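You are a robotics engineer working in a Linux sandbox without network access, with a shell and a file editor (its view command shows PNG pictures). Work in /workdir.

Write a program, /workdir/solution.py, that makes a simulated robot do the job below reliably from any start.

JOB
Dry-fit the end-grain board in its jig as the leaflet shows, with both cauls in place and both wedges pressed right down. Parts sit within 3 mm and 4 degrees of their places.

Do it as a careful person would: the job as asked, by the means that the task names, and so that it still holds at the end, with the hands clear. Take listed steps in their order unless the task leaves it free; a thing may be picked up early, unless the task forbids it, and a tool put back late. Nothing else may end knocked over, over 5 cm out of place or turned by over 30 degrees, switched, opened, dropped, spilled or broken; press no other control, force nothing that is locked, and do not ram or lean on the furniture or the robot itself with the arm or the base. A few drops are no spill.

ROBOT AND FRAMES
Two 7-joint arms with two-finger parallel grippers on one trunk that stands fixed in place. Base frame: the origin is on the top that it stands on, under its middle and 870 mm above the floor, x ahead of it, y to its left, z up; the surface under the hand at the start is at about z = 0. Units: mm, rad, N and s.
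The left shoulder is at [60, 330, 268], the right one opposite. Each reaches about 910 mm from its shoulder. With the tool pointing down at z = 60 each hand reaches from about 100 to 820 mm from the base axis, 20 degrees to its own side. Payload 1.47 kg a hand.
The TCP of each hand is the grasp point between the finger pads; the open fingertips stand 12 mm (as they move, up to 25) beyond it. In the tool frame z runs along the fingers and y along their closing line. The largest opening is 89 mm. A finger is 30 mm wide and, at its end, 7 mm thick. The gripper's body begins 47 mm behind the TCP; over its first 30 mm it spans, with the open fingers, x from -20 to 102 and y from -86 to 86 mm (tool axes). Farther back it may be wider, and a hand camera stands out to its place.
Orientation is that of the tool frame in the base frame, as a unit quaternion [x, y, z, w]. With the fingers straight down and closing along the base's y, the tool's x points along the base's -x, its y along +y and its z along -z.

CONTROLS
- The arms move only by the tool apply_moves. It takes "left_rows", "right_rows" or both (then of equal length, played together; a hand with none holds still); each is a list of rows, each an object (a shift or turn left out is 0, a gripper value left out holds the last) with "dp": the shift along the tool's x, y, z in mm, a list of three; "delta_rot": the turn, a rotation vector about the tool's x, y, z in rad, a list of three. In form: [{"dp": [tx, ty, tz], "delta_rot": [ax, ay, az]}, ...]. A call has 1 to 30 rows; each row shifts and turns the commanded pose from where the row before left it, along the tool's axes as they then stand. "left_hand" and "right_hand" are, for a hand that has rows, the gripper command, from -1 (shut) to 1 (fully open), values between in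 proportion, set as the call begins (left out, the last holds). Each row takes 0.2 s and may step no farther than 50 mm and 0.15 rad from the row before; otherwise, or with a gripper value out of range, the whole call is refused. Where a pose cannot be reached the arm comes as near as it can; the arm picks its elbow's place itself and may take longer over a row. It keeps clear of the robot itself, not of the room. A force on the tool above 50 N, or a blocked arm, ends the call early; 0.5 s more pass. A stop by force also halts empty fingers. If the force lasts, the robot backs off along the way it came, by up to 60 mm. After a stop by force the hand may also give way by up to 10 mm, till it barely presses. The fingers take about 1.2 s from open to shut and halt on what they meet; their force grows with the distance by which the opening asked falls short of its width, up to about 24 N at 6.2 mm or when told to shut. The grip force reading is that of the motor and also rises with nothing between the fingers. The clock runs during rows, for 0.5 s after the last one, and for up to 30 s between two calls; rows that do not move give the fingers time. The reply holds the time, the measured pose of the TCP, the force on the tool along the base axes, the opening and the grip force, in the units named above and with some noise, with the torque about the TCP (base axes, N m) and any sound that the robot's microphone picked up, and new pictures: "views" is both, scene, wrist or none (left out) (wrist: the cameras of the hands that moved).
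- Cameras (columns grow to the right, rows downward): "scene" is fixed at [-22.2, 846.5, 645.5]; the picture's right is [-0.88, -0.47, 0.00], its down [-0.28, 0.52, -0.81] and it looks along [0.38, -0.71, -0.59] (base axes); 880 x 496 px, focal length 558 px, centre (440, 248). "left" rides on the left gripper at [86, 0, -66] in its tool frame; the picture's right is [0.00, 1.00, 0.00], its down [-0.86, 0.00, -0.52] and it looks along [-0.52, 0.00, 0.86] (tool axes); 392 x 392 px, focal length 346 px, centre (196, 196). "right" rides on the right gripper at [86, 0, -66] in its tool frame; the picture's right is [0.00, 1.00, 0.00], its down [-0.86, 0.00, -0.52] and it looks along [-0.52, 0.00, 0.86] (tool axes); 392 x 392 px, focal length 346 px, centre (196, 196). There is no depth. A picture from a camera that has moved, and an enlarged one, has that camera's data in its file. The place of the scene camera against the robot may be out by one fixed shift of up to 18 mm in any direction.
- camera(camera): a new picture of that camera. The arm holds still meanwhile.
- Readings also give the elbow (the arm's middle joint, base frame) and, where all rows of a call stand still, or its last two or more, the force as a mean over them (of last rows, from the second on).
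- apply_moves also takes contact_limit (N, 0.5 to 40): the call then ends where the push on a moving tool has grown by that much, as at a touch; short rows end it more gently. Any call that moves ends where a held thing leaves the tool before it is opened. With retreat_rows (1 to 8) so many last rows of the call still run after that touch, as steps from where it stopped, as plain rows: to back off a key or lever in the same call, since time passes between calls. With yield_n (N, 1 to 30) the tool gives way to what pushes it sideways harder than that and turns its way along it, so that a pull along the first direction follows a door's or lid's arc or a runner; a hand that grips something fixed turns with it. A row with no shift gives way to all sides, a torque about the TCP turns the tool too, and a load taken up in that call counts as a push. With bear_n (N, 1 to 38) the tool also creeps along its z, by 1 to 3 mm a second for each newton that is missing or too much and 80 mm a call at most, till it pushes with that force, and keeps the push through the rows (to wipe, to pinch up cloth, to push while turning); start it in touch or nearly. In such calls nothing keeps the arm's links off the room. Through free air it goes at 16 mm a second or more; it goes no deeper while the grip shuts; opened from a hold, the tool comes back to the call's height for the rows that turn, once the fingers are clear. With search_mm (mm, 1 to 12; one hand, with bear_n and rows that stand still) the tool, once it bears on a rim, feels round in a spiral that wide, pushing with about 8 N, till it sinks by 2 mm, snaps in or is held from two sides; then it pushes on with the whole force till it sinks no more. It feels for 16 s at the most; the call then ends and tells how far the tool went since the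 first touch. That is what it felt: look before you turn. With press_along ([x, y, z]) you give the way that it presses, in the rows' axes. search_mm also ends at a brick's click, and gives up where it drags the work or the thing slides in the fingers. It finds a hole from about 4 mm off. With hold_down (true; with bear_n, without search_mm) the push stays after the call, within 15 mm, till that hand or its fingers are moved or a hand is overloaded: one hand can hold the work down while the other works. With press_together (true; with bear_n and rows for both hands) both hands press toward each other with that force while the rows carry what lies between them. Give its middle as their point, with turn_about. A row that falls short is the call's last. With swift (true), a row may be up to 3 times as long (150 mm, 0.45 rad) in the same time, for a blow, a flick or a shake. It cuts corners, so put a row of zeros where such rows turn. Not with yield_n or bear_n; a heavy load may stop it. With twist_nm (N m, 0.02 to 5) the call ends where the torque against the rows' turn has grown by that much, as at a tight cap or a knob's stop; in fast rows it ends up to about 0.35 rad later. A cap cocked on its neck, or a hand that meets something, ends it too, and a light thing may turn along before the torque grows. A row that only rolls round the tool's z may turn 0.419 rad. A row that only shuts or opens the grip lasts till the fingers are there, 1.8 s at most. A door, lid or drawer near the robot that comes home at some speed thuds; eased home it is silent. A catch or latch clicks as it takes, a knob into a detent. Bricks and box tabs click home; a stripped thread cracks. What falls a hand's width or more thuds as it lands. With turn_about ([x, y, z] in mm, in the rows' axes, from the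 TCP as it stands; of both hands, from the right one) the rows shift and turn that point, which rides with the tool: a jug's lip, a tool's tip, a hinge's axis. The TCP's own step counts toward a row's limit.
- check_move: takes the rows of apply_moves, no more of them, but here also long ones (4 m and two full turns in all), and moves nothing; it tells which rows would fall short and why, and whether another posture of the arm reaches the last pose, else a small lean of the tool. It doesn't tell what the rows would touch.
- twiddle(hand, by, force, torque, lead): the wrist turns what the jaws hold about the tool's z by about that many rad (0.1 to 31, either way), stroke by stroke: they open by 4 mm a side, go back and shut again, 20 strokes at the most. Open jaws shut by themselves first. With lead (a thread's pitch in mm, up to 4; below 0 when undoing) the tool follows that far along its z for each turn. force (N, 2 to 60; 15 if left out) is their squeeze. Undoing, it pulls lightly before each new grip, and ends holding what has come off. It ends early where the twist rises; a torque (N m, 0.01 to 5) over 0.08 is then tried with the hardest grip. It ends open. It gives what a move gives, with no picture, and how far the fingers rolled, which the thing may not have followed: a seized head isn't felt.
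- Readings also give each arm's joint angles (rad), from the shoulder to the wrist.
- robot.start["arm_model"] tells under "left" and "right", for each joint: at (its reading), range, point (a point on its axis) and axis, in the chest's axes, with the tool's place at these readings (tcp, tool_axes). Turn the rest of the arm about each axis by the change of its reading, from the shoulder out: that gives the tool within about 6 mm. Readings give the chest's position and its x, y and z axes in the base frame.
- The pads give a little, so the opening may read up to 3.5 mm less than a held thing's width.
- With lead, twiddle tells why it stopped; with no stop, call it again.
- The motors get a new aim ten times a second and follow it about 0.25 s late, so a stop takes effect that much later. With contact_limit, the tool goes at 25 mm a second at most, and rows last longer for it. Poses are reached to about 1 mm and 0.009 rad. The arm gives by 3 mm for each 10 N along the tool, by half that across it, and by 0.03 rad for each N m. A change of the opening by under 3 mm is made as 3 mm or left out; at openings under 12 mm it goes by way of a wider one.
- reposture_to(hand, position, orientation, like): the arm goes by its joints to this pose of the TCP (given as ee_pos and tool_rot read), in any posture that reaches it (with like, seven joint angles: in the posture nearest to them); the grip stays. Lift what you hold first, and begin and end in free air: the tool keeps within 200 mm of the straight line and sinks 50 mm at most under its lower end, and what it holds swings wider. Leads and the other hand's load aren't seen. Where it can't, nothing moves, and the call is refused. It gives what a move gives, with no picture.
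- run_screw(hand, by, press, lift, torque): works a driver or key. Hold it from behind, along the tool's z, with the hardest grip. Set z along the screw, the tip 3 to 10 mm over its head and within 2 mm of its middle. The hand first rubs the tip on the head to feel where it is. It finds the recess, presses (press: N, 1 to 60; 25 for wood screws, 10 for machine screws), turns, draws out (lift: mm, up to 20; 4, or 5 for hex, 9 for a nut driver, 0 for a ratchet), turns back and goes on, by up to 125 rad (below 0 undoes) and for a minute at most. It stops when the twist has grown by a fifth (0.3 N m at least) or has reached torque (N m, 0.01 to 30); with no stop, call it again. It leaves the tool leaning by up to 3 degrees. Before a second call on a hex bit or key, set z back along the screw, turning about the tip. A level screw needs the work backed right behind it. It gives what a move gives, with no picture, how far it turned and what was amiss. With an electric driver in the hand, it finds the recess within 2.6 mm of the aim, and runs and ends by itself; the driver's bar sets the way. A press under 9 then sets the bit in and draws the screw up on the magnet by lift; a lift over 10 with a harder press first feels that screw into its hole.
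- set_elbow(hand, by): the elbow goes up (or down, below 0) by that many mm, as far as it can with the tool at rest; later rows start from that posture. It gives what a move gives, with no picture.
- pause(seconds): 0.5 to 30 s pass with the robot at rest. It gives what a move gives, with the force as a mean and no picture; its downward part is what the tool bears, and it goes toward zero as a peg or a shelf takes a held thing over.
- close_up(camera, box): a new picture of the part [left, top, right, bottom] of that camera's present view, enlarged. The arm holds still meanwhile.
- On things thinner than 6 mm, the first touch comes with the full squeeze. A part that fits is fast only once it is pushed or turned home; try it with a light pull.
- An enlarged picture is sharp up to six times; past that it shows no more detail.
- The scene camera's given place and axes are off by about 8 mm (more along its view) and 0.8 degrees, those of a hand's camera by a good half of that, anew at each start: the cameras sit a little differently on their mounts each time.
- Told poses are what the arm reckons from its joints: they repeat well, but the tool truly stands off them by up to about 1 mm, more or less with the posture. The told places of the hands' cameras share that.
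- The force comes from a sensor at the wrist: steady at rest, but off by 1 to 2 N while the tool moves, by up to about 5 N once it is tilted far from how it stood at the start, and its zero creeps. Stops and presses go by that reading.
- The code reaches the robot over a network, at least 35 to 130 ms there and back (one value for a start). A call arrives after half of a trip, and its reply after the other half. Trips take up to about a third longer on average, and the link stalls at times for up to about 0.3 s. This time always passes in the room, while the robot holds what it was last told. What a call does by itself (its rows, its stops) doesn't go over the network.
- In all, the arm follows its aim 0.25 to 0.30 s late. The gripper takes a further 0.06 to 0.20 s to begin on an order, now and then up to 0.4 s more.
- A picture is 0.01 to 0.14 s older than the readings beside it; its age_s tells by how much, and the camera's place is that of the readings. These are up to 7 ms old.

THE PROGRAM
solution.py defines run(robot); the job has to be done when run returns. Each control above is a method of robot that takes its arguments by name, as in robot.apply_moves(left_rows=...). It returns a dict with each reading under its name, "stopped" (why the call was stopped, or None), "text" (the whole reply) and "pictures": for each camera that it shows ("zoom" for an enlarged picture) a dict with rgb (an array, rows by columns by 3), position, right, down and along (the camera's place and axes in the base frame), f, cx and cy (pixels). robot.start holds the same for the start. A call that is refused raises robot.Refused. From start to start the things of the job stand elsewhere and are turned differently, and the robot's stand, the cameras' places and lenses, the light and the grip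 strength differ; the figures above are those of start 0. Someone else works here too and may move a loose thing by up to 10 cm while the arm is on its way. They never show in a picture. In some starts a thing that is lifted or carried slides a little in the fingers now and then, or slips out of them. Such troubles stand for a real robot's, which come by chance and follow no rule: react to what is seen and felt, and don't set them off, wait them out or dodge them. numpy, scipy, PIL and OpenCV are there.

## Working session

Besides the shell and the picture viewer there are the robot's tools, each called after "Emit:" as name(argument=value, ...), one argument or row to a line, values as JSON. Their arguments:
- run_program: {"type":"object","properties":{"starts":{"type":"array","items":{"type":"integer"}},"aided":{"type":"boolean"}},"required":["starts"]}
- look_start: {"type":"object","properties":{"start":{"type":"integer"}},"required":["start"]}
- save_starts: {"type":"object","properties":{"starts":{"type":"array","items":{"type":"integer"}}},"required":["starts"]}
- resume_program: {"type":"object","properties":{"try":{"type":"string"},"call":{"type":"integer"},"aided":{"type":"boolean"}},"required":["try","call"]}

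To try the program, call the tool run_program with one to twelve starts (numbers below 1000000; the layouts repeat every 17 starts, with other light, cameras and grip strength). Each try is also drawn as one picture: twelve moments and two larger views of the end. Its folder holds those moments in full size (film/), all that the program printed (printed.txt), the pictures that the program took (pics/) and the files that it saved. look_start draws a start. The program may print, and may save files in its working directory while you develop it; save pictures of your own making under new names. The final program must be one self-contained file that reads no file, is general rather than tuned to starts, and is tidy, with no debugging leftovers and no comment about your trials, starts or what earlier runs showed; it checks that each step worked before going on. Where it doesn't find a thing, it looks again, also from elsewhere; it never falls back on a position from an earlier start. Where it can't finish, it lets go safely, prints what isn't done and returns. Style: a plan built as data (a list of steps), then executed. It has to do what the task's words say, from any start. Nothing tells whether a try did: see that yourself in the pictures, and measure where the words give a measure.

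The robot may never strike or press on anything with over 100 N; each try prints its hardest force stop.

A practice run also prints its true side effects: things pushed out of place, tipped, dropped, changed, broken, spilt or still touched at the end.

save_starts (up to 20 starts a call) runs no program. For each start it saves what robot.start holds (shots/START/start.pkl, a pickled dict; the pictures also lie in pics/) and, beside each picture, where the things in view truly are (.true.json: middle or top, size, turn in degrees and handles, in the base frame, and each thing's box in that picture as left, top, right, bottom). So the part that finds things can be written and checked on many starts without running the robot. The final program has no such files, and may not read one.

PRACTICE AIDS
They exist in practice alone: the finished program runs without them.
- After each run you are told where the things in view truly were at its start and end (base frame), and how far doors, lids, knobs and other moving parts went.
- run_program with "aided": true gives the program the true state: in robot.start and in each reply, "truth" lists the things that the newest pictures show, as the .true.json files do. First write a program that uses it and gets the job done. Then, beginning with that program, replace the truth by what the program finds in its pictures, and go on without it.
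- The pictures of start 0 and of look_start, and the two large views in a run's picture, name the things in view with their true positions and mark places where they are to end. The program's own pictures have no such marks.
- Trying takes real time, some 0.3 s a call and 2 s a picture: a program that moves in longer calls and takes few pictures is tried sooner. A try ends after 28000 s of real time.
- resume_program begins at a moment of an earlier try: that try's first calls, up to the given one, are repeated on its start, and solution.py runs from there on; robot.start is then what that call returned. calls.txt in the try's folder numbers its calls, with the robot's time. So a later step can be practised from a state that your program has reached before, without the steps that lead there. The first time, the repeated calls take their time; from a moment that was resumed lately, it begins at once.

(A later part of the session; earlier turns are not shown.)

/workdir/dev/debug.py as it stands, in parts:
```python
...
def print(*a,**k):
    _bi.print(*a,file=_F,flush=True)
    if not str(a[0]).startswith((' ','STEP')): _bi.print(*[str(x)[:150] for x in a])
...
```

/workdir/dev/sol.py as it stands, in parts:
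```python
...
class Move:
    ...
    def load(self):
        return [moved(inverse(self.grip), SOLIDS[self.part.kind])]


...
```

```bash
cd /workdir && cat src/f_handling.py src/g_job.py
```

```text
# ---------------------------------------------------------------- carrying parts

def take(bench, move):
    """Look at a part from just above it, and grip it. Tells whether the move still stands."""
    arm, part = bench.use(move.arm), move.part
    bench.travel(backed_off(move.pick, HOVER))
    others = bench.solids(arm, part)
    view = arm.look().expecting(part.kind, others[1:]).past(others, part.solid)
    if part.upright:
        ground = place(part.pose)[2] - size_of(part.kind)[2] / 2
        seen = fit_upright([view], part, ground, (10, 7, 5, 3, 2))
    else:
        seen = fit_lying([view], part)
    change = inverse(part.pose) @ seen.pose
    unmoved = norm(place(change)) < 2.5 and norm(rotation_vector(change)) < 0.05
    if seen.score < (0.25 if unmoved else 0.45):
        raise Trouble(f"the {part.kind} is not where it was seen")
    part.pose = seen.pose
    if norm(place(change)) > 6 or norm(rotation_vector(change)) > 0.2:
        return False
    arm.go(backed_off(move.pick, 30), opening=move.opening)
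    arm.set_fingers(move.opening)
    halted = arm.feel(move.pick) and norm(place(arm.pose) - place(move.pick)) > 3
    if halted and clearance(finger_solids(0), arm.pose, [part.solid]) > -5:
        raise Trouble(f"something is in the way of the fingers at the {part.kind}")
    arm.set_fingers(0)
    if abs(arm.opening - move.width + 1.5) > 4:
        arm.set_fingers(move.opening)
        raise Trouble(f"the fingers missed the {part.kind}")
    bench.loose.remove(part)
    move.grip, bench.held = inverse(part.pose) @ arm.pose, move
    return True


def holds(move):
    return move.arm.opening > move.width - 8


def check_hold(move):
    if not holds(move):
        raise Trouble(f"the {move.part.kind} slipped out of the fingers")


def look_in_hand(bench, move):
    """See how the part sits in the fingers by now."""
    kind, view = move.part.kind, move.arm.look()
    roughs = [view.tool @ shift(z=slide) @ turn(y=swing) @ inverse(move.grip)
              for slide, swing in itertools.product((0, 9), (0, 0.25, -0.25))]
    spread = (5, 1, 5, 0.05, 0.12, 0.01) if kind == "wedge" else (5, 0.5, 5, 0.01, 0.12, 0.01)
    near = view.expecting(kind, bench.solids(move.arm)[1:])
    as_taken = fit_part([near], kind, roughs[0], (1, 0.5, 1, 0.01, 0.02, 0.01), (3, 2, 2), view.tool)
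    held = refit(near, as_taken, roughs, spread, view.tool)
    if held.score < 0.3:
        raise Trouble(f"the {kind} does not sit well in the fingers")
    move.grip = inverse(held.pose) @ view.tool
    bench.resight(view, [held.solid])


def carry(bench, move, station):
    move.arm.go(*bench.route(move.arm, move.arm.pose, station, move.load), step=32)


def lower(move, station, beyond):
    """Go straight down to a station, and a little beyond it unless the part touches down."""
    arm = move.arm
    arm.go(shift(z=arm.pose[2, 3] - station[2, 3]) @ station)
    arm.feel(shift(z=-beyond) @ station, creep=beyond + 4)
    check_hold(move)


def bring_into_jig(bench, move, stations_of, beyond):
    """Carry the held part to its first station; gives its stations for the grip as it now is."""
    for _ in range(2):
        carry(bench, move, stations_of(move)[0])
        look_in_hand(bench, move)
        stations = stations_of(move)
        lower(move, stations[0], beyond)
        if move.arm.pose[2, 3] < stations[0][2, 3] + 3.5:
            return stations
    raise Trouble(f"something is in the way of the {move.part.kind}")


def let_go(bench, move):
    """Open the fingers as far as there is room, and draw them off; gives the part's last pose."""
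    arm, pose = move.arm, move.arm.pose @ inverse(move.grip)
    roomy = (play for play in (24, 12)
             if clearance(hand_solids(move.width + play), arm.pose, bench.obstacles(arm)) > 3)
    arm.set_fingers(move.width + next(roomy, RELEASE))
    bench.held = None
    arm.go(backed_off(arm.pose, 24), step=12)
    return pose


def put_aside(bench, move):
    carry(bench, move, move.goal @ move.grip)
    lower(move, move.goal @ move.grip, beyond=12)
    let_go(bench, move)
    bench.loose.append(righted(Part(move.part.kind, move.goal, seen_near=True)))
    if bench.loose[-1].upright:
        bench.scan(place(move.goal), NEAR)


def drag(bench, part):
    """With the shut fingers on its top, draw a part that cannot be gripped toward more room."""
    arm, heights = bench.arm, part.solid[:, 2]
    mat = moved(shift(*bench.mat_of(arm)[:2]), MAT)
    beside = [solid for solid in (mat, *bench.obstacles(arm, part, ground=0))
              if solid[:, 2].max() > max(0, heights.min()) + 5]

    def merit(way):
        room = np.mean([clearance([part.solid], shift(*way * share), beside) for share in (0.3, 0.6, 1)])
        return room - norm(place(part.pose) + way - bench.mat_of(arm)) / 15

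    length = max(30, size_of(part.kind)[0] * bench.variety.uniform(0.25, 0.6))
    angles = [*np.arange(4) * QUARTER, *bench.variety.uniform(0, math.tau, 6)]
    way = max(((arm.jig @ turn(z=angle))[:3, 0] * length for angle in angles), key=merit)
    top = shift(*place(part.pose)[:2], heights.max() + 5)
    hands = [top @ pointing_down(heading, lean) @ shift(z=-finger_reach(0))
             for lean in GRIP_LEANS for heading in np.arange(0, math.tau, 0.5)]
    start = next((hand for hand in hands if arm.strain(hand) < 0.6 and bench.can_visit(hand, 1, part)), None)
    if start is None:
        return
    bench.travel(start, opening=0)
    arm.set_fingers(0)
    if arm.feel(shift(z=-np.ptp(heights)) @ start, force=3):
        arm.play(rows_between(arm.path([shift(*way) @ arm.pose], step=3.5)), bear_n=5, contact_limit=15)
    arm.play(rows_between(arm.path([shift(z=40) @ arm.pose])))


def put_block(bench, move):
    entry, beside = bring_into_jig(bench, move, block_stations, beyond=4)
    slide = (place(beside) - place(entry)) / END_ROOM
    raised = shift(z=move.arm.pose[2, 3] + 1 - beside[2, 3])
    move.arm.feel(shift(*2 * slide) @ raised @ beside, force=4, creep=END_ROOM + 2)
    check_hold(move)
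    let_go(bench, move)
    return beside @ inverse(move.grip)


def put_caul(bench, move):
    _, against = bring_into_jig(bench, move, caul_stations, beyond=0)
    move.arm.feel(shift(*-2 * jig_axis(move.arm.jig, against[:, 1])) @ against, force=9, creep=8)
    check_hold(move)
    let_go(bench, move)
    return move.goal


def put_wedge(bench, move):
    arm = move.arm
    _, home = bring_into_jig(bench, move, wedge_stations, beyond=0)
    arm.feel(home, force=7, creep=28)
    if arm.pose[2, 3] > home[2, 3] + 5 and holds(move):
        arm.play([{}] * 5, bear_n=10, search_mm=4)
    check_hold(move)
    if arm.pose[2, 3] > home[2, 3] + 12:
        raise Trouble("the wedge does not find its slot")
    return let_go(bench, move)


# ---------------------------------------------------------------- getting parts home

def inspect(bench, step):
    """See from near by how a part sits in the jig."""
    arm = bench.arm
    pose = arm.jig @ bench.fitted[step]
    above = shift(*place(pose)) @ shift(z=85)
    options = [above @ pointing_down(bearing(pose[:, 0]) + i * QUARTER) for i in range(4)]
    options.sort(key=lambda option: abs(arm.roll(option) - arm.roll(arm.pose)))
    if step.kind == "caul":    # its ends are best measured from its side
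        options.sort(key=lambda option: abs(option[:, 0] @ pose[:, 0]) > 0.5)
    viewpoint = next(filter(bench.can_visit, options), None)
    if viewpoint is None:
        raise Trouble(f"there is no view of the {step.kind}")
    bench.travel(viewpoint)
    view = arm.look()
    bare = view.past(bench.solids(arm, step), moved(pose, SOLIDS[step.kind]))
    roughs = [pose @ shift(x, y) for x, y in itertools.product((0, 12, -12), repeat=2)]
    spread = (5, 3, 5, 0, 0.2, 0.05) if step.kind == "wedge" else (5, 5, 0, 0, 0, 0.1)
    seen = refit(bare, Part(step.kind, pose, 0.0), roughs, spread, pose)
    del bench.fitted[step]
    if seen.score < 0.3:
        raise Trouble(f"the {step.kind} is not in its place")
    bench.resight(view, [seen.solid])
    bench.fitted[step] = inverse(arm.jig) @ seen.pose


def offset_of(bench, step):
    """How far the sides of a part that face away from the fences stand from where they belong."""
    return moved(bench.fitted[step], SOLIDS[step.kind]).max(axis=0) - step.solid.max(axis=0)


def pushes(bench, step, direction, beyond):
    """Ways to push a part to its place with the fingers' edges, as (opening, start, goal)."""
    arm, pose = bench.arm, bench.fitted[step]
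    others, aside = bench.obstacles(arm, step), np.abs(direction[[1, 0, 2]])
    faces = ((moved(pose, SOLIDS[step.kind]) @ direction).min() - 4,
             (step.solid @ direction).min() + beyond)
    for inset, offset, way in itertools.product((34, 20), (0, 8, 14), (1, -1)):
        opening = np.clip(np.ptp(step.solid @ aside) - inset, 8, WIDE_OPEN)
        middle = place(pose) + offset * aside
        middle[2] = size_of(step.kind)[2] - 7 + finger_reach(opening)
        start, goal = (arm.jig @ shift(*middle + direction * (face - FINGER_EDGE - middle @ direction))
                       @ pointing_down(bearing(way * direction)) for face in faces)
        gaps = (clearance(hand_solids(opening), end, others) for end in (start, goal))
        if arm.strain(start) < 1 and min(gaps) > 0.9:
            yield opening, start, goal


def push(bench, step, direction, beyond):
    """Push a part along one of the jig's axes, to its place and a little beyond, if there is room."""
    arm = bench.arm
    ways = sorted(pushes(bench, step, direction, beyond), key=lambda way: arm.strain(way[1]) // 0.1)
    for opening, start, goal in ways:
        if arm.reaches(start):
            break
    else:
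        return
    bench.travel(shift(z=14) @ start, opening)
    arm.set_fingers(opening)
    if arm.feel(start) and arm.pose[2, 3] > start[2, 3] + 3:
        inspect(bench, step)
        raise Trouble(f"the fingers did not get behind the {step.kind}")
    arm.feel(goal, force=8, creep=6.5)
    arm.go(shift(*arm.jig[:3, :3] @ direction * -6.5) @ arm.pose)
    bench.fitted[step] = shift(*-np.abs(direction) * offset_of(bench, step)) @ bench.fitted[step]


def settle_block(bench, step):
    """Push a block toward both fences until it is seen to be home."""
    for tolerance in (2.0, 2.4, 3.0):
        for axis in np.argsort(-offset_of(bench, step)[:2]):
            if offset_of(bench, step)[axis] > 2:
                push(bench, step, -np.eye(3)[axis], beyond=2.5)
        inspect(bench, step)
        if offset_of(bench, step)[:2].max() <= tolerance:
            return
    raise Trouble(f"the {step.kind} does not go home")


def settle_caul(bench, step):
    """Nudge a caul endways to the middle of the board's side, and push it up to the board."""
    along, outward = np.abs(step.pose[:3, :2].T).round()
    aim = 0.0
    inspect(bench, step)
    for tolerance in (1.3, 1.4, 1.6, 1.8, 2.0, 2.3, 2.6):
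        endways, gap = offset_of(bench, step) @ np.transpose([along, outward])
        if abs(endways) > tolerance:
            push(bench, step, -np.sign(endways) * along, beyond=-np.sign(endways) * aim)
            inspect(bench, step)
            aim = np.clip(aim - 0.6 * offset_of(bench, step) @ along, -3, 3)
        elif gap > max(tolerance, 1.6):
            push(bench, step, -outward, beyond=2.5)
            inspect(bench, step)
        else:
            return
    raise Trouble("the caul does not go home")


def settle_wedge(bench, step):
    """Press a wedge with the shut fingers until its top is felt to be right down."""
    arm = bench.arm
    for _ in range(2):
        inspect(bench, step)
        if (np.abs(place(inverse(step.pose) @ bench.fitted[step])) > (10, 4, 20)).any():
            del bench.fitted[step]
            raise Trouble("the wedge has missed its slot")
        top = arm.jig @ step.pose @ shift(z=size_of("wedge")[2] / 2 + finger_reach(0))
        down = min((top @ pointing_down(heading) for heading in (0, math.pi)), key=arm.strain)
        bench.travel(shift(z=offset_of(bench, step)[2] + 12) @ down, opening=0)
        arm.set_fingers(0)
        if not arm.feel(shift(z=-4) @ down, creep=20):
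            continue
        arm.play([{}] * 15, bear_n=WEDGE_FORCE)
        arm.play([{"dp": [0, 0, -22]}, {}])
        if arm.feel(shift(z=-4) @ down, creep=20) and arm.pose[2, 3] < down[2, 3] + 2.8:
            return
    raise Trouble("the wedge does not go right down")


# ---------------------------------------------------------------- the job

@dataclass(eq=False)
class Step:
    """A part of the leaflet: its kind, and its middle and direction in the jig."""
    kind: str
    down: float
    across: float
    yaw: float = 0.0

    @property
    def pose(self):
        return shift(self.down, self.across, size_of(self.kind)[2] / 2) @ turn(z=self.yaw)

    @property
    def solid(self):
        return moved(self.pose, SOLIDS[self.kind])

    def __str__(self):
        return f"{self.kind} at {self.down} mm down and {self.across} mm across the jig"


PLAN = [
    Step("purpleheart", 18, 18),
    Step("walnut", 18, 90, QUARTER),
    Step("purpleheart", 18, 162),
    Step("walnut", 90, 18),
    Step("maple", 54, 72, QUARTER),
    Step("cherry", 108, 54),
    Step("padauk", 90, 90),
    Step("cherry", 72, 126),
    Step("maple", 126, 108, QUARTER),
    Step("walnut", 90, 162),
    Step("purpleheart", 162, 18),
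    Step("walnut", 162, 90, QUARTER),
    Step("purpleheart", 162, 162),
    Step("caul", 90, 188),
    Step("caul", 188, 90, QUARTER),
    Step("wedge", 90, 206),
    Step("wedge", 206, 90, -QUARTER),
]

# For each sort of part: the tool's stations in the jig, how it is put there, and how it is got home.
HANDLING = {"block": (block_stations, put_block, settle_block),
            "caul": (caul_stations, put_caul, settle_caul),
            "wedge": (wedge_stations, put_wedge, settle_wedge)}
ATTEMPTS = 20


def rearrange(bench, part):
    """Stand a part up on its mat, or turn it toward that, or else make room around it."""
    arm = bench.use(bench.arm_for(place(part.pose)))
    views, grid = bench.views_of(bench.mat_of(arm), FAR), plan_grid(bench.mat_of(arm), 200, 2)
    handy = norm(grid - arm.shoulder[:2], axis=2) > 235
    neighbours = [other for other in filter(bench.sure_of, bench.loose)
                  if other is not part and clearance([other.solid], np.eye(4), [part.solid]) < 20]
    for other in (part, *neighbours) if views else ():
        for rest in rests(other.kind)[:1 if other.upright else None]:
            places = free_places(views, other, rest, grid, handy)
            bench.variety.shuffle(places)
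            if move := places and plan_move(bench, [other], {arm: places}, plain_stations):
                if take(bench, move):
                    put_aside(bench, move)
                return
    drag(bench, part)
    raise Trouble(f"the {part.kind} could not be gripped as it lay")


def adopt(bench, step, parts):
    """Count a part as put into the jig if it already stands there within a push of its place."""
    for part, like in itertools.product(parts, LIKENESSES[step.kind]):
        pose = inverse(bench.arm.jig) @ part.pose @ like
        leeway = (4, 4, 20) if step.kind == "wedge" else (30, 30, 4)
        if ((np.abs(place(pose) - place(step.pose)) < leeway).all()
                and norm(rotation_vector(inverse(step.pose) @ pose)) < 0.2):
            bench.loose.remove(part)
            bench.fitted[step] = pose
            return True
    return False


def fetch(bench, step, parts):
    """Bring one of these parts into the jig, or else make a move that prepares for it."""
    stations_of, put, _ = HANDLING.get(step.kind, HANDLING["block"])
    places = {arm: [arm.jig @ step.pose] for arm in bench.arms}
    in_the_way = [part for part in parts
                  if clearance([part.solid], np.eye(4), bench.solids(bench.arm, part)) < 1.5]
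    parts = in_the_way or parts
    # Which face of a wedge slopes can only be told while it stands.
    ready = [part for part in parts if part.upright or part.kind != "wedge"]
    move = plan_move(bench, ready, places, stations_of)
    if move is None:
        rearrange(bench, parts[bench.setbacks % len(parts)])
    elif take(bench, move):
        pose = put(bench, move)
        bench.fitted[step] = inverse(move.arm.jig) @ pose


def advance(bench, step):
    """Get a step's part home, or make one move toward that."""
    *_, settle = HANDLING.get(step.kind, HANDLING["block"])
    parts = []
    if step not in bench.fitted:
        count = sum(other.kind == step.kind for other in PLAN if other not in bench.fitted)
        parts = bench.find(step.kind, count)
        if not parts:
            raise Stuck(f"no {step.kind} was found")
    if strays := [stray for stray in bench.strays() if stray not in parts]:
        rearrange(bench, strays[0])
        return
    if parts and not adopt(bench, step, parts):
        fetch(bench, step, parts)
    if step in bench.fitted:
        settle(bench, step)
        bench.home.add(step)


def review(bench):
    """Look over the whole jig; a part that is not seen in its place no longer counts as home."""
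    arm, views = bench.arm, bench.views_of(bench.middle, NEAR)
    for step in list(bench.home) if views else ():
        pose = arm.jig @ step.pose
        bare = [view.past(bench.solids(arm, step), moved(arm.jig, step.solid)) for view in views]
        seen = fit_part(bare, step.kind, pose, (3, 3, 0, 0, 0, 0.05), (5, 3, 2))
        if seen.score < 0.6 or norm(place(seen.pose) - place(pose)) > 2.8:
            bench.home.remove(step)


def empty_hand(bench):
    """Put what is still held back where it was taken."""
    if bench.held and holds(bench.held):
        bench.held.goal = bench.held.part.pose
        put_aside(bench, bench.held)
    bench.held = None


def recover(bench, mishap):
    """Free the hand and see how things lie around the spot of a mishap."""
    empty_hand(bench)
    bench.scan(mishap, NEAR)
    if bench.home and np.abs(mishap - bench.middle)[:2].max() < 160:
        review(bench)


def steps_left(bench):
    """What is not yet home. Parts that are already in the jig come first, the outermost leading."""
    left = [step for step in PLAN if step not in bench.home]
    begun = [step for step in reversed(left) if step in bench.fitted]
    return begun + [step for step in left if step not in begun]


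def work_through_plan(bench):
    attempts, setbacks, mishap = Counter(), Counter(), None
    while left := steps_left(bench):
        attempts[left[0]] += 1
        if attempts[left[0]] > ATTEMPTS:
            raise Stuck(f"the {left[0]} could not be fitted")
        try:
            if mishap is not None:
                recover(bench, mishap)
            bench.setbacks, mishap = setbacks[left[0]], None
            advance(bench, steps_left(bench)[0])
        except Trouble as trouble:
            print(f"Looking again: {trouble}")
            setbacks[left[0]] += 1
            mishap = place(bench.arm.pose)


def withdraw(bench):
    """Leave nothing in the hand, and take the arm clear of the work."""
    arm = bench.arm
    if arm is None or arm.jig is None:
        return
    with contextlib.suppress(Trouble):
        empty_hand(bench)
    if bench.held:
        with contextlib.suppress(Trouble):
            arm.feel(shift(z=-arm.pose[2, 3]) @ arm.pose)
        let_go(bench, bench.held)
    bench.travel(arm.rest)


def run(robot):
    bench = Bench(robot)
    try:
        bench.survey()
        work_through_plan(bench)
        review(bench)
        work_through_plan(bench)
        print("The board is dry-fitted, with both cauls in place and both wedges down.")
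    except (Trouble, Stuck) as reason:
        left = "; ".join(map(str, steps_left(bench))) or "the last look"
        print(f"Stopped: {reason}. Not done: {left}.")
    with contextlib.suppress(Trouble):
        withdraw(bench)
```

```bash
cd /workdir && cat dev/awkward.py dev/debug.py dev/t19.py dev/fk.py dev/endcheck.py dev/tr.sh dev/resume.sh
```

```text
# ===== practice fixture: set parts down gently in awkward poses, to exercise the recovery
_fetch=fetch; _tried=set(); _rng=None
def fetch(bench, step, parts):
    global _rng
    _rng=_rng or np.random.default_rng(int(abs(bench.arm.jig[0,3])*1e6)%100000)
    first=step not in _tried; _tried.add(step)
    if not first or _rng.random()>(0.9 if step.kind in('caul','wedge') else 0.3): return _fetch(bench,step,parts)
    move=plan_move(bench,parts,{a:[a.jig@step.pose] for a in bench.arms},HANDLING.get(step.kind,HANDLING['block'])[0])
    if not move or not take(bench,move): return
    arm=move.arm; obs=bench.obstacles(arm); hand=hand_solids(move.width+24)
    bank0=_rng.choice([0,0.65,0.65]) if step.kind in('caul','wedge') else _rng.choice([0,0,0.5,0.95])
    dlean=_rng.choice([0,0,0.9]) if step.kind in('wedge','purpleheart','padauk') and not bank0 else 0
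    for i in range(400):
        spot=place(move.pick)+_rng.uniform(0.1,1.05)*(place(move.goal)-place(move.pick))+_rng.normal(0,15,3)
        h=_rng.uniform(0,math.tau); b=bank0*_rng.choice([-1,1])*(i<300)
        pose=shift(*spot[:2],140)@pointing_down(h,tool_angles(move.pick)[1]+dlean*(i<300),b)
        if arm.strain(pose)>0.4 or clearance(hand+move.load,pose,obs)<10: continue
        while clearance(hand+move.load,shift(z=-2)@pose,obs)>1.5: pose=shift(z=-2)@pose
        if clearance(move.load,shift(z=-12)@pose,obs)>0 or not bench.in_work_area(moved(pose,WRIST)): continue
        if arm.reaches(*bench.route(arm,arm.pose,pose,move.load),pose): break
    else: raise Trouble('fixture: no place')
    carry(bench,move,pose); lower(move,pose,0); let_go(bench,move)
    raise Trouble(f'FIXTURE {PLAN.index(step)}')


# ================= development logging (never part of the final file)
import pickle as _pk, time as _tm, sys as _sys, traceback as _tb
np.set_printoptions(suppress=True, linewidth=200, precision=1)
import builtins as _bi
_F=open('trace.txt','w')
def print(*a,**k):
    _bi.print(*a,file=_F,flush=True)
    if not str(a[0]).startswith((' ','STEP')): _bi.print(*[str(x)[:150] for x in a])
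_S = dict(truth=[], t=0, n=0, log=[], arms=None)
def _tpose(t):
    k=[k for k in SOLIDS if k in t['name']]
    return k[0] if k else None
def _near(kind, p):
    c=[t for t in _S['truth'] if _tpose(t)==kind]
    return min(c,key=lambda t:norm(np.array(t['centre'])-p)) if c else None
def _ps(p): return f"{p.kind[:4]} {place(p.pose)} y{math.degrees(bearing(p.pose[:,0])):.1f} t{math.degrees(tilt(p.pose)):.0f} s{p.score:.2f}"
def _ts(p):
    t=_near(p.kind,place(p.pose))
    return f" | true {t['centre']} y{t['yaw']} t{t['tilt']} err {place(p.pose)-t['centre']}" if t else ''
class _Spy:
    def __init__(s,r): s.r=r; s.start=r.start; s.Refused=r.Refused; _S['truth']=r.start.get('truth',[])
    def __getattr__(s,name):
        f=getattr(s.r,name)
        def call(**kw):
            _S['n']+=1
            try: rep=f(**kw)
            except s.r.Refused as e:
                print('   REFUSED',name,str(e)[:200]); raise
            if rep.get('truth'): _S['truth']=rep['truth']
            if name=='apply_moves':
                h='left' if 'left_rows' in kw else 'right'; _S['t']=rep['t']
                who=[fr.name for fr in _tb.extract_stack()[-5:-2]]
                print(f"   .{_S['n']} t{rep['t']:.0f} {'/'.join(w for w in who if w!='w')} {h[0]} n{len(kw[h+'_rows'])} {np.array(rep[h+'_ee_pos'])} F{np.array(rep[h+'_force'])} w{rep[h+'_grip_width']} g{rep[h+'_grip_force']} j[{' '.join('%.2f'%a for a in rep[h+'_joint angles'])}]",(rep['stopped'] or '').split('; the comm')[0].replace('the force on the tool changed by as much as was asked','TOUCH').replace('stopped in ','')[:150],{k:v for k,v in rep.items() if not k.startswith(('left','right','chest','stopped','head')) and k not in('t','text','stopped','pictures','truth')} or '')
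                _tx=[l for l in rep['text'].split('\n') if not l.startswith(('t:','left_','right_','chest','head','left joints allow','right joints allow','stopped'))]
                if _tx: print('     TEXT',_tx)
            elif name=='set_elbow':
                h=kw['hand']; print(f"   .{_S['n']} t{rep['t']:.0f} ELBOW {np.array(rep[h+'_ee_pos'])} j{np.array(rep[h+'_joint angles'])} {rep[h+'_elbow']}",[l for l in rep['text'].split('\n') if not l.startswith(('t:','left_','right_','chest','head','left joints allow','right joints allow'))])
            elif name=='check_move':
                if 'short' in rep['text']: print(f"   .{_S['n']} check",rep['text'][:150])
            elif name=='camera':
                _S['log'].append((_S['n'],kw['camera'],{k:v for k,v in rep['pictures'][kw['camera']].items() if k!='rgb'},rep.get('truth')))
            return rep
        return call
def _wrap(name,after=None,before=None,owner=None):
    f=getattr(owner,name) if owner else globals()[name]
    def w(*a,**k):
        if before: before(*a,**k)
        t0=_tm.process_time(); r=f(*a,**k); _S['dt']=_tm.process_time()-t0
        if after: after(r,*a,**k)
        return r
    setattr(owner,name,w) if owner else globals().__setitem__(name,w)
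def _fit(r,*a,**k):
    who=_sys._getframe(2).f_code.co_name
    if who not in('<genexpr>','identify','<listcomp>','refit') and not (who=='look_in_hand' and isinstance(a[0],list)): print(f"  @{_S['n']} {who}: {_ps(r)}{_ts(r)}")
_wrap('fit_part',_fit); _wrap('fit_upright',_fit)
def _scan(r,b,spot,d):
    print(f"  @{_S['n']} scan {np.array(spot)} {d} cpu {_S['dt']:.1f}")
    for p in b.loose:
        if np.abs(place(p.pose)[:2]-spot[:2]).max()<d/2+40: print('     ',_ps(p)+_ts(p))
_wrap('scan',_scan,owner=Bench)
_wrap('resight',lambda r,b,*a:print('  jig',place(b.arm.jig)),owner=Bench)
_wrap('sight_jig',lambda r,b,a:print('  jig',place(a.jig),round(math.degrees(bearing(a.jig[:,0])),2),place(a.lens.offset)),owner=Bench)
_wrap('plan_move',lambda m,*a:print(f"  plan cpu {_S['dt']:.1f}",m and f"{m.arm.name} {_ps(m.part)} grip {place(m.grip)} w{m.width:.0f}/{m.opening:.0f} pick {np.degrees(tool_angles(m.pick))} put {place(m.goal)} {np.degrees(tool_angles(m.goal@m.grip))}"))
def _step(b,s):
    print(f"STEP {PLAN.index(s)} {s.kind} call {_S['n']} t{_S['t']:.0f}")
    _S['states'][_S['n']]=dict(step=PLAN.index(s),arm=b.arm.name,arms=[(a.name,a.jig,dict(a.lens.__dict__)) for a in b.arms],loose=[(p.kind,p.pose,p.score,p.seen_near) for p in b.loose],fitted=[(PLAN.index(k),v) for k,v in b.fitted.items()])
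_S['states']={}
_wrap('advance',before=_step)
_wrap('refit',_fit)
_run=run
def run(robot):
    try: _run(_Spy(robot))
    finally:
        print('END t',_S['t'],'calls',_S['n'])
        _pk.dump((_S['log'],_S['states']),open('log.pkl','wb'))
from fake import *
for d,n in (('38',600),('41',555),('42',734),('51',750)):
    R=Run('runs/016_start'+d); m=max(k for k in R.states if k<n); b=fake(R,m); views=next_views(R,m)
    print(d,[(place(p.pose),round(tilt(p.pose),2),round(p.score,2)) for p in find_parts(views,'caul',b.mat_of(b.arm),225,b.ground_at)],[place(q.pose) for q in views[0].truth if q.kind=='caul'])
import pickle,numpy as np,cv2
M=pickle.load(open('/workdir/shots/0/start.pkl','rb'))['arm_model']
def elbow(h,j):
    m=M['left' if h[0]=='l' else 'right']; p=np.array(m['point'][3],float)
    for i in (2,1,0):
        c=np.array(m['point'][i]); p=c+cv2.Rodrigues(np.array(m['axis'][i])*(j[i]-m['at'][i]))[0]@(p-c)
    return p+(0,0,268)
from replay import *
for d in sorted(glob.glob(f'runs/{sys.argv[1]}_*')):
    R=Run(d); P=[p for n in sorted(R.pics)[-4:] for p in tparts(R.pics[n][3])][::-1]
    Y=min((-42,8,58,108,158),key=lambda y:abs(y-R.jig['right'][1,3])); J=shift(417,Y,20)@turn(z=math.pi); out=[]
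    for s in PLAN:
        g=place(J@s.pose); c=[p for p in P if p.kind==s.kind and norm(place(p.pose)-g)<15]
        out.append('%.1f'%norm(place(c[0].pose)-g) if c else '?')
    print(d[5:],' '.join(out),'| jig err',place(R.jig['right']-J)[:2].round(1),place(R.jig['left']-J)[:2].round(1))
#!/bin/bash
# tr.sh RUN STEP [all]
f=/workdir/runs/$1/trace.txt
if [ -n "$3" ]; then P='^xxxx'; else P='travel/go|let_go/go|take/go|push/go|  jig |set_fingers.*g0\.|lower/go|ELBOW'; fi
awk -v s="$2" '/^STEP/{on=($2==s)} on' $f | grep -Ev "$P" | sed -E 's/j\[[^]]*\]//; s/  +/ /g; s/\[ /[/g; s/ \]/]/g; s/[a-z_]+\/([a-z_]+\/[a-z_]+)/\1/' | cut -c1-175
#!/bin/bash
# resume.sh RUN STEP [LASTSTEP] -> builds solution.py that continues RUN at the beginning of STEP; prints the call number
cd /workdir; ./build.sh debug
python3 - "$@" <<'P'
import sys,pickle
run,step=sys.argv[1],int(sys.argv[2]); last=int(sys.argv[3]) if len(sys.argv)>3 else 99
log,st=pickle.load(open(f'runs/{run}/log.pkl','rb')); n=min(k for k,v in st.items() if v['step']==step)
open('solution.py','a').write(f"\n_R=_pk.loads({pickle.dumps(st[n])!r}); _S['n']={n}; _LAST={last}\n"+open('dev/resume.py').read())
print('resume',run,'call',n)
P
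```

```bash
cd /workdir && cat dev/replay.py dev/fake.py dev/elb.py; ls dev; python3 - <<'P'
import pickle,numpy as np
M=pickle.load(open('/workdir/shots/0/start.pkl','rb'))['arm_model']
np.set_printoptions(suppress=True,precision=2,linewidth=200)
for h in M:
    if isinstance(M[h],dict):
        for k,v in M[h].items(): print(h,k,np.array(v).tolist())
    else: print(h,M[h])
P
```

```text
import sys,pickle,glob,re,time; sys.path.insert(0,'dev')
import sol
from sol import *
from PIL import Image
cv2.setNumThreads(1)
np.set_printoptions(suppress=True,linewidth=200,precision=2)
def tparts(T):
    out=[]
    for t in T or []:
        k=[k for k in SOLIDS if k in t['name']]
        if k: p=Part(k[0],shift(*t['centre'])@turn(z=math.radians(t['yaw']-(90 if k[0]=='wedge' else 0)))); p.tilt=t['tilt']; out.append(p)
    return out
class Run:
    def __init__(s,d):
        s.d=d; log,s.states=pickle.load(open(d+'/log.pkl','rb')); s.pics={x[0]:x for x in log}
        st=s.states[min(s.states)]; s.lens={}; s.jig={}
        for n,j,L in st['arms']: s.lens[n]=Lens(None); s.lens[n].__dict__.update(L); s.jig[n]=j
        import os
        s.files=dict(zip(sorted(s.pics),sorted([f for f in glob.glob(d+'/pics/*.png') if '/000_' not in f],key=lambda f:int(os.path.basename(f).split('_')[0]))))
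        s.txt=open(d+('/trace.txt' if os.path.exists(d+'/trace.txt') else '/printed.txt')).read()
        s.w={int(a):float(b) for a,b in re.findall(r'   \.(\d+) .*? w(-?[\d.]+) g',s.txt)}
    def view(s,n):
        _,cam,meta,T=s.pics[n]; w=s.w[max(k for k in s.w if k<n)]
        v=View(dict(meta,rgb=np.array(Image.open(s.files[n]).convert('RGB'))),s.lens[cam],w); v.truth=tparts(T); v.cam=cam
        return v
    def calls(s,who): return [(int(n),[k for k in SOLIDS if k.startswith(kk)][0]) for n,kk in re.findall(r'@(\d+) '+who+r': (\w+)',s.txt)]
from replay import *
def fake(R,n):
    st=R.states[n]; b=Bench.__new__(Bench); b.arms=[]
    for name,j,L in st['arms']:
        a=Arm.__new__(Arm); a.name=name; a.side=1 if name=='left' else -1; a.shoulder=np.array([60,330*a.side,268.]); a.jig=j; a.lens=R.lens[name]
        a.rest=shift(330,a.side*500,300)@pointing_down(0)
        a.reading={name+'_tool_rot':[0,1,0,0],name+'_ee_pos':[330,a.side*400,300],name+'_joint angles':[0]*7}
        a.reaches=lambda *g:True
        b.arms.append(a)
        if name==st['arm']: b.arm=a
    b.use=lambda arm:(setattr(b,'arm',arm),arm)[1]
    b.loose=[Part(*p) for p in st['loose']]; b.fitted={PLAN[i]:p for i,p in st['fitted']}; b.home=set(b.fitted); b.held=None; b.setbacks=0; b.variety=np.random.default_rng(0)
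    return b
def next_views(R,n,k=3): return [R.view(m) for m in sorted(R.pics) if m>n][:k] if False else [R.view(m) for m in [m for m in sorted(R.pics) if m>n][:k]]
import sys; sys.path.insert(0,'dev')
from fk import *
import glob,re
im=np.full((560,1400,3),255,np.uint8); P=lambda e:(int(700-e[1]),int(300-e[0]))
C={'views_of':(0,0,255),'use':(255,0,0),'withdraw':(255,0,0),'sight_jig':(0,170,0),'survey':(0,170,0),'spread_arms':(0,170,0)}
for d in [d for a in sys.argv[1:] for d in glob.glob(f'runs/{a}_start*')]:
    for w,h,j in re.findall(r'\.\d+ t\d+ (\S+) ([lr]) n\d+ .*? j\[(.*?)\]',open(d+'/trace.txt').read()):
        cv2.circle(im,P(elbow(h,np.array(j.split(),float))),2,next((C[k] for k in w.split('/') if k in C),(120,120,120)),-1)
for e in ((60,330),(60,-330),(-190,570),(-100,0)): cv2.circle(im,P(e),25,(0,0,0),2)
for x in (0,-100,-200): cv2.line(im,P((x,700)),P((x,-700)),(200,200,200))
cv2.imwrite('/tmp/a.png',im)
S.pkl
awkward.py
ba.pkl
ba.py
base.py
col.pkl
col.py
collect.py
debug.py
draw.py
ed.py
elb.py
endcheck.py
fake.py
fk.py
mont.py
ortho.py
replay.py
resume.py
resume.sh
sol.py
t1.py
t10.py
t11.py
t12.py
t13.py
t14.py
t15.py
t16.py
t17.py
t18.py
t19.py
t2.py
t20.py
t21.py
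t22.py
t3.py
t4.py
t5.py
t6.py
t7.py
t8.py
t9.py
t_close.py
t_col.py
t_vis.py
tr.sh
left at [-0.76131, -0.6182, 0.42813, 2.1951, 0.24435, 1.5235, 2.72533]
left range [[-3.05433, 3.05433], [-2.02458, 2.05949], [-3.05433, 3.05433], [-0.05236, 3.15905], [-3.05433, 3.05433], [-1.65806, 3.10669], [-3.05433, 3.05433]]
left point [[60.0, 330.0, 0.0], [60.0, 330.0, 0.0], [-62.9, 212.9, 238.8], [-19.7, 223.9, 266.5], [303.9, 347.0, 325.0], [303.9, 347.0, 325.0], [373.3, 377.7, 227.9]]
left axis [[0.0, 0.0, -1.0], [-0.6899, 0.7239, 0.0], [0.4195, 0.3998, -0.815], [-0.3826, 0.892, 0.2406], [-0.9131, -0.4048, 0.0487], [-0.4053, 0.9142, -0.001], [0.0008, 0.0014, 1.0]]
left slides [False, False, False, False, False, False, False]
left tcp [373.2, 377.4, 78.1]
left tool_axes [[-1.0, -0.001, 0.0008], [-0.001, 1.0, -0.0014], [-0.0008, -0.0014, -1.0]]
right at [0.5147, 0.16738, 0.19792, 1.75004, -0.03648, 1.22382, -2.42217]
right range [[-3.05433, 3.05433], [-2.02458, 2.05949], [-3.05433, 3.05433], [-0.05236, 3.15905], [-3.05433, 3.05433], [-1.65806, 3.10669], [-3.05433, 3.05433]]
right point [[60.0, -330.0, 0.0], [60.0, -330.0, 0.0], [102.5, -306.0, 288.9], [141.6, -272.0, 280.4], [405.1, -43.7, 238.0], [405.1, -43.7, 238.0], [462.4, 6.6, 141.3]]
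right axis [[0.0, 0.0, 1.0], [-0.4923, 0.8704, 0.0], [0.145, 0.082, 0.986], [-0.6515, 0.758, 0.0328], [0.7069, 0.6221, -0.3366], [-0.6611, 0.7503, -0.0016], [0.0038, 0.0012, -1.0]]
right slides [False, False, False, False, False, False, False]
right tcp [463.0, 6.8, -8.5]
right tool_axes [[-1.0, -0.0028, -0.0038], [-0.0028, 1.0, 0.0012], [0.0038, 0.0012, -1.0]]
```

```bash
cd /workdir && python3 - <<'P'
import re,glob,numpy as np
np.set_printoptions(suppress=True,precision=2,linewidth=200)
for run in ('015','016','017'):
  for d in sorted(glob.glob(f'runs/{run}_*')):
    J={'l':[],'r':[]}
    for l in open(d+'/trace.txt'):
        m=re.search(r' ([lr]) n\d+ .* j\[([^\]]*)\]',l)
        if m: J[m[1]].append([float(x) for x in m[2].split()])
    A=np.array(J['l']+J['r'])
    if len(A): print(d[5:],'|j3|max %.2f |j5|max %.2f j6 min %.2f j2 min %.2f'%(abs(A[:,2]).max(),abs(A[:,4]).max(),A[:,5].min(),A[:,1].min()), 'n(j6<0.2)',(A[:,5]<0.2).sum(),'n(|j5|>1.5)',(abs(A[:,4])>1.5).sum(),len(A))
P
```

```text
015_start1 |j3|max 1.20 |j5|max 0.90 j6 min 0.30 j2 min -1.10 n(j6<0.2) 0 n(|j5|>1.5) 0 335
015_start15 |j3|max 1.90 |j5|max 1.00 j6 min 0.20 j2 min -1.20 n(j6<0.2) 0 n(|j5|>1.5) 0 359
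015_start17 |j3|max 1.40 |j5|max 1.50 j6 min 0.30 j2 min -1.20 n(j6<0.2) 0 n(|j5|>1.5) 0 429
015_start19 |j3|max 2.00 |j5|max 1.10 j6 min 0.20 j2 min -1.30 n(j6<0.2) 0 n(|j5|>1.5) 0 342
015_start20 |j3|max 1.10 |j5|max 0.70 j6 min 0.50 j2 min -1.00 n(j6<0.2) 0 n(|j5|>1.5) 0 353
015_start21 |j3|max 1.20 |j5|max 1.20 j6 min 0.50 j2 min -1.10 n(j6<0.2) 0 n(|j5|>1.5) 0 348
015_start23 |j3|max 1.00 |j5|max 0.80 j6 min 0.40 j2 min -1.10 n(j6<0.2) 0 n(|j5|>1.5) 0 356
015_start27 |j3|max 1.10 |j5|max 0.70 j6 min 0.50 j2 min -1.10 n(j6<0.2) 0 n(|j5|>1.5) 0 333
015_start29 |j3|max 1.20 |j5|max 0.70 j6 min 0.40 j2 min -1.10 n(j6<0.2) 0 n(|j5|>1.5) 0 341
015_start31 |j3|max 1.10 |j5|max 0.90 j6 min 0.50 j2 min -1.00 n(j6<0.2) 0 n(|j5|>1.5) 0 334
015_start8 |j3|max 1.30 |j5|max 1.10 j6 min 0.00 j2 min -1.00 n(j6<0.2) 2 n(|j5|>1.5) 0 358
015_start9 |j3|max 1.90 |j5|max 1.00 j6 min 0.50 j2 min -1.30 n(j6<0.2) 0 n(|j5|>1.5) 0 406
016_start35 |j3|max 2.30 |j5|max 1.60 j6 min 0.00 j2 min -1.10 n(j6<0.2) 3 n(|j5|>1.5) 2 471
016_start36 |j3|max 1.00 |j5|max 1.70 j6 min -0.10 j2 min -1.40 n(j6<0.2) 2 n(|j5|>1.5) 2 482
016_start37 |j3|max 1.60 |j5|max 1.70 j6 min 0.00 j2 min -1.70 n(j6<0.2) 5 n(|j5|>1.5) 2 781
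016_start38 |j3|max 2.90 |j5|max 1.50 j6 min 0.40 j2 min -1.10 n(j6<0.2) 0 n(|j5|>1.5) 0 492
016_start39 |j3|max 1.30 |j5|max 1.20 j6 min 0.10 j2 min -1.40 n(j6<0.2) 2 n(|j5|>1.5) 0 765
016_start41 |j3|max 3.00 |j5|max 1.80 j6 min 0.30 j2 min -1.10 n(j6<0.2) 0 n(|j5|>1.5) 10 529
016_start42 |j3|max 2.60 |j5|max 1.90 j6 min -1.00 j2 min -1.50 n(j6<0.2) 11 n(|j5|>1.5) 12 569
016_start45 |j3|max 2.10 |j5|max 1.60 j6 min 0.00 j2 min -1.40 n(j6<0.2) 3 n(|j5|>1.5) 4 542
016_start46 |j3|max 2.90 |j5|max 1.20 j6 min 0.30 j2 min -1.10 n(j6<0.2) 0 n(|j5|>1.5) 0 488
016_start47 |j3|max 1.50 |j5|max 2.30 j6 min 0.20 j2 min -1.20 n(j6<0.2) 0 n(|j5|>1.5) 6 824
016_start50 |j3|max 2.90 |j5|max 0.70 j6 min 0.30 j2 min -1.20 n(j6<0.2) 0 n(|j5|>1.5) 0 668
016_start51 |j3|max 1.90 |j5|max 1.60 j6 min -0.10 j2 min -1.30 n(j6<0.2) 7 n(|j5|>1.5) 2 578
017_start49 |j3|max 1.40 |j5|max 1.60 j6 min 0.40 j2 min -1.40 n(j6<0.2) 0 n(|j5|>1.5) 2 444
017_start52 |j3|max 2.70 |j5|max 1.20 j6 min 0.30 j2 min -1.20 n(j6<0.2) 0 n(|j5|>1.5) 0 496
017_start53 |j3|max 2.70 |j5|max 1.50 j6 min 0.40 j2 min -1.30 n(j6<0.2) 0 n(|j5|>1.5) 0 573
017_start54 |j3|max 1.50 |j5|max 1.50 j6 min 0.50 j2 min -1.10 n(j6<0.2) 0 n(|j5|>1.5) 0 451
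017_start55 |j3|max 2.20 |j5|max 1.80 j6 min -0.10 j2 min -1.70 n(j6<0.2) 3 n(|j5|>1.5) 5 630
017_start56 |j3|max 2.70 |j5|max 3.00 j6 min -1.70 j2 min -1.50 n(j6<0.2) 233 n(|j5|>1.5) 233 677
017_start57 |j3|max 2.70 |j5|max 1.30 j6 min -0.20 j2 min -1.50 n(j6<0.2) 11 n(|j5|>1.5) 0 532
017_start60 |j3|max 2.90 |j5|max 1.40 j6 min 0.40 j2 min -1.20 n(j6<0.2) 0 n(|j5|>1.5) 0 711
017_start61 |j3|max 3.00 |j5|max 1.80 j6 min 0.30 j2 min -1.20 n(j6<0.2) 0 n(|j5|>1.5) 3 400
017_start64 |j3|max 3.00 |j5|max 3.10 j6 min -1.70 j2 min -1.40 n(j6<0.2) 424 n(|j5|>1.5) 418 706
017_start65 |j3|max 2.90 |j5|max 3.10 j6 min -1.70 j2 min -1.60 n(j6<0.2) 213 n(|j5|>1.5) 214 880
017_start67 |j3|max 2.60 |j5|max 1.50 j6 min 0.20 j2 min -1.30 n(j6<0.2) 0 n(|j5|>1.5) 0 543
```

```bash
cd /workdir && python3 - <<'P'
import re,glob,numpy as np
def show(d,cond,before=4,after=6,maxn=1):
    L=[l for l in open(f'runs/{d}/trace.txt') if re.search(r' j\[',l)]
    on=False;c=0
    for i,l in enumerate(L):
        j=[float(x) for x in re.search(r' j\[([^\]]*)\]',l)[1].split()]
        if cond(j) and not on:
            print('--',d)
            for x in L[max(0,i-before):i+after]: print(re.sub(r' +',' ',re.sub(r' F\[.*?\] w\S+ g\S+','',x.strip()))[:170])
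            c+=1
            if c>=maxn: return
        on=cond(j)
for d in ('017_start56','017_start64','017_start65','016_start42'): show(d,lambda j:j[5]<-0.25,3,4)
for d in ('017_start52','017_start61','016_start50'): show(d,lambda j:abs(j[2])>2.2,3,5)
P
```

```text
-- 017_start56
.715 t1046 put_aside/let_go/set_fingers r n1 [ 379.5 -459.1 55.3] j[-1.8 -0.5 2. 2.6 -0.9 0.7 2.6]
.716 t1047 put_aside/let_go/go r n4 [ 379.8 -458.6 79.1] j[-1.7 -0.4 1.9 2.6 -0.9 0.8 2.5]
.718 t1048 views_of/travel/go r n2 [ 380.1 -458.3 91.5] j[-1.6 -0.4 1.8 2.6 -0.9 0.9 2.5]
.719 t1053 views_of/travel/go r n19 [ 397.2 -473.4 210.5] j[-1.1 0.1 0.6 2. -3. -1. 1.9]
.722 t1056 views_of/travel/go r n10 [ 366.1 -484.1 210.5] j[-1.3 -0.3 0.6 2.3 -2.7 -0.7 2.7]
.725 t1058 views_of/travel/go r n11 [ 376.5 -515.9 209.5] j[-2.6 -1.4 1.1 2.1 -2. -1.7 3.1]
.726 t1059 ELBOW [ 376.5 -515.8 209.8] j[-2.6 -1.4 1.1 2.1 -2. -1.6 3.1] [323.9, -215.8, 343.9] ['right hand out of reach, approached as far as the arm can: row 1']
-- 017_start64
.100 t173 fetch/take/set_fingers r n1 [ 304.6 -126.4 75.4] j[ 0.7 -0.2 -0. 2.8 -0. 0.6 -0.6]
.101 t175 fetch/take/feel r n8 [ 303.9 -126.3 45.7] j[ 0.7 -0.1 -0. 2.8 -0. 0.5 -0.6]
.102 t177 fetch/take/set_fingers r n1 [ 303.8 -126.3 45.6] j[ 0.7 -0.1 -0. 2.8 -0. 0.5 -0.6]
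.104 t181 fetch/carry/go r n17 [358.3 -90.4 109.1] j[ 0.1 0.3 -0.1 2.7 -1.4 -1. -1.5]
.105 t182 fetch/lower/go r n2 [357.6 -89.2 109. ] j[ 0.1 0.3 -0.1 2.7 -1.4 -1. -1.5]
.106 t185 fetch/lower/feel r n10 [356.4 -89.9 82.2] j[ 0.1 0.4 -0.1 2.7 -1.3 -1. -1.6]
.107 t186 fetch/let_go/set_fingers r n1 [356.4 -89.9 82.2] j[ 0.1 0.4 -0.1 2.7 -1.3 -1. -1.6]
-- 017_start65
.1180 t1712 fetch/lower/feel r n18 [ 396.3 -415.8 50.7] j[-2.3 0.9 1.3 2.8 -2. 0.3 -1. ] row 18 (right hand): TOUCH {'hardest press of base, trunk or arm so far': '127 N'
.1181 t1713 fetch/let_go/set_fingers r n1 [ 396.3 -415.8 50.6] j[-2.3 0.9 1.3 2.8 -2. 0.3 -1. ] {'hardest press of base, trunk or arm so far': '127 N', 'stops so far': 6}
.1182 t1714 fetch/let_go/go r n4 [ 382.7 -419.7 69.8] j[-2.4 0.8 1.4 2.9 -1.9 0.1 -1.2] {'hardest press of base, trunk or arm so far': '127 N', 'stops so far': 6}
.1184 t1716 views_of/travel/go r n2 [ 382.1 -420.5 110.3] j[-2.5 0.3 1.7 2.8 -2. -0.3 -0.7] {'hardest press of base, trunk or arm so far': '127 N', 'stops so far': 6}
.1185 t1719 views_of/travel/go r n11 [ 400.8 -399.5 210.7] j[-2.8 -0.1 2.4 2. -2.9 -1. 1.8] {'hardest press of base, trunk or arm so far': '127 N', 'stops so far': 6}
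.1188 t1722 views_of/travel/go r n10 [ 371.2 -416.7 211.5] j[-1.7 -0.7 0.9 2.5 -2.2 -1. 2.1] {'hardest press of base, trunk or arm so far': '127 N', 'stops so far': 6}
.1191 t1725 views_of/travel/go r n10 [ 388.1 -446.2 210.7] j[-2.3 -1.3 1.1 2.2 -2. -1.6 3.1] {'hardest press of base, trunk or arm so far': '127 N', 'stops so far': 6}
-- 016_start42
.173 t268 views_of/travel/go l n11 [ 300.5 -139.4 212.9] j[ 1. -0. 0.1 2.3 0. 0.5 -0. ]
.176 t271 views_of/travel/go l n10 [ 331.9 -151.1 212.4] j[ 1. 0.2 0.1 1.8 -0.2 1. 1.3]
.179 t273 inspect/travel/go l n5 [ 400.4 -132.9 119. ] j[ 0.9 0.5 0.1 1.8 -0. 0.9 1. ]
.184 t277 take/travel/go l n15 [287. 18.4 88.4] j[ 0.5 0.3 -0.2 2.8 -1.2 -0.9 0. ]
.186 t278 fetch/take/go l n2 [288.1 18.7 62.6] j[ 0.6 0.4 -0.2 2.8 -1.2 -1. -0. ]
.187 t279 fetch/take/set_fingers l n1 [288. 18.7 62.8] j[ 0.6 0.4 -0.2 2.8 -1.2 -1. -0. ]
.188 t281 fetch/take/feel l n7 [287. 19.2 35.5] j[ 0.6 0.6 -0.2 2.7 -1.1 -1. -0.1] row 7 (left hand): TOUCH
-- 017_start52
.721 t1114 put_aside/let_go/set_fingers r n1 [ 341.2 -344.4 44.9] j[ 1.5 -0.5 -2.2 2.5 0.5 1. -2.6]
.722 t1115 put_aside/let_go/go r n4 [ 341.3 -343.6 68.5] j[ 1.5 -0.4 -2.1 2.6 0.5 1.1 -2.6]
.724 t1116 views_of/travel/go r n2 [ 341.5 -343.6 106.5] j[ 1.3 -0.3 -2. 2.6 0.6 1.2 -2.6]
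.725 t1119 views_of/travel/go r n9 [ 352.1 -286.6 210.3] j[ 1.9 1.3 -2.3 2.6 1. 1.7 -2. ]
.726 t1121 ELBOW [ 352.1 -287.4 209.6] j[ 2.7 0.7 -2.8 2.7 0.5 1.1 -1.5] [-79.1, -249.0, 518.8] []
.729 t1124 views_of/travel/go r n10 [ 331.3 -312. 211. ] j[ 2.5 1.4 -2.5 3. 0.9 1.2 -0.7]
.732 t1127 views_of/travel/go r n11 [ 355.8 -334.1 209.9] j[ 2.1 1.2 -2.2 2.7 0.7 1.3 0.4]
.733 t1128 ELBOW [ 355.8 -334.3 210. ] j[ 2.8 0.7 -2.8 2.7 0.1 1. 1. ] [-86.0, -261.9, 517.8] ['right hand out of reach, approached as far as the arm can: row 1']
-- 017_start61
.48 t91 fetch/take/feel l n8 [280.4 118.2 45.2] j[ 0.3 -0.2 0.5 2.8 0.2 0.5 -0.4]
.49 t93 fetch/take/set_fingers l n1 [280.6 118.2 45.4] j[ 0.3 -0.2 0.5 2.8 0.2 0.5 -0.4]
.51 t98 fetch/carry/go l n22 [299.3 96.9 105.7] j[-0.8 -0.9 1.8 2.2 0.2 1.3 2.1]
.52 t100 ELBOW [299.4 96.9 106.2] j[-1.4 -0.4 2.5 2.2 -0.4 1.4 2.6] [71.9, 182.0, 526.0] ['left hand out of reach, approached as far as the arm can: row 1']
.53 t101 fetch/lower/go l n2 [299.3 97. 106. ] j[-1.4 -0.4 2.5 2.2 -0.4 1.4 2.6]
.54 t105 fetch/lower/feel l n16 [299.8 96.9 50.6] j[-1.4 -0.5 2.5 2.2 -0.3 1.2 2.6]
.55 t107 fetch/let_go/set_fingers l n1 [299.8 96.9 50.6] j[-1.4 -0.5 2.5 2.2 -0.3 1.2 2.6]
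.56 t108 fetch/let_go/go l n4 [299.8 97. 74.2] j[-1.4 -0.5 2.5 2.2 -0.3 1.3 2.6]
-- 016_start50
.271 t410 inspect/travel/go l n2 [310.2 16.1 89.4] j[-0.6 0.3 1.5 2.5 -0.4 0.7 -0.4]
.272 t412 inspect/travel/go l n4 [309.5 52.9 119. ] j[-1.1 0.4 1.9 2.5 -0.5 0.8 -0.3]
.273 t413 ELBOW [309.4 53.1 118.8] j[-1.4 0.3 2.2 2.5 -0.3 0.8 -0.5] [111.1, 362.8, 559.1] ['left hand out of reach, approached as far as the arm can: row 1']
.286 t417 views_of/travel/go l n9 [337.4 224. 361.5] j[-1.9 1. 2.6 2.3 -0.4 1.5 -0.4]
.287 t419 ELBOW [337.2 223.8 361.6] j[-2.5 0.8 2.9 2.3 -0. 1.4 -0.8] [-60.0, 442.1, 516.0] ['left hand out of reach, approached as far as the arm can: row 1']
.290 t421 views_of/travel/go l n10 [321. 296.4 371.7] j[-2.5 1.1 2.9 2.5 -0.4 1.4 0.4]
.293 t424 views_of/travel/go l n11 [355.8 365.4 361.8] j[-2.5 0.8 2.7 2.3 -0.5 1.6 1.4]
.294 t426 ELBOW [355.7 365.3 361.7] j[-2.8 0.7 3. 2.3 -0.3 1.5 1.1] [-86.2, 385.1, 521.0] ['left hand out of reach, approached as far as the arm can: row 1']
```

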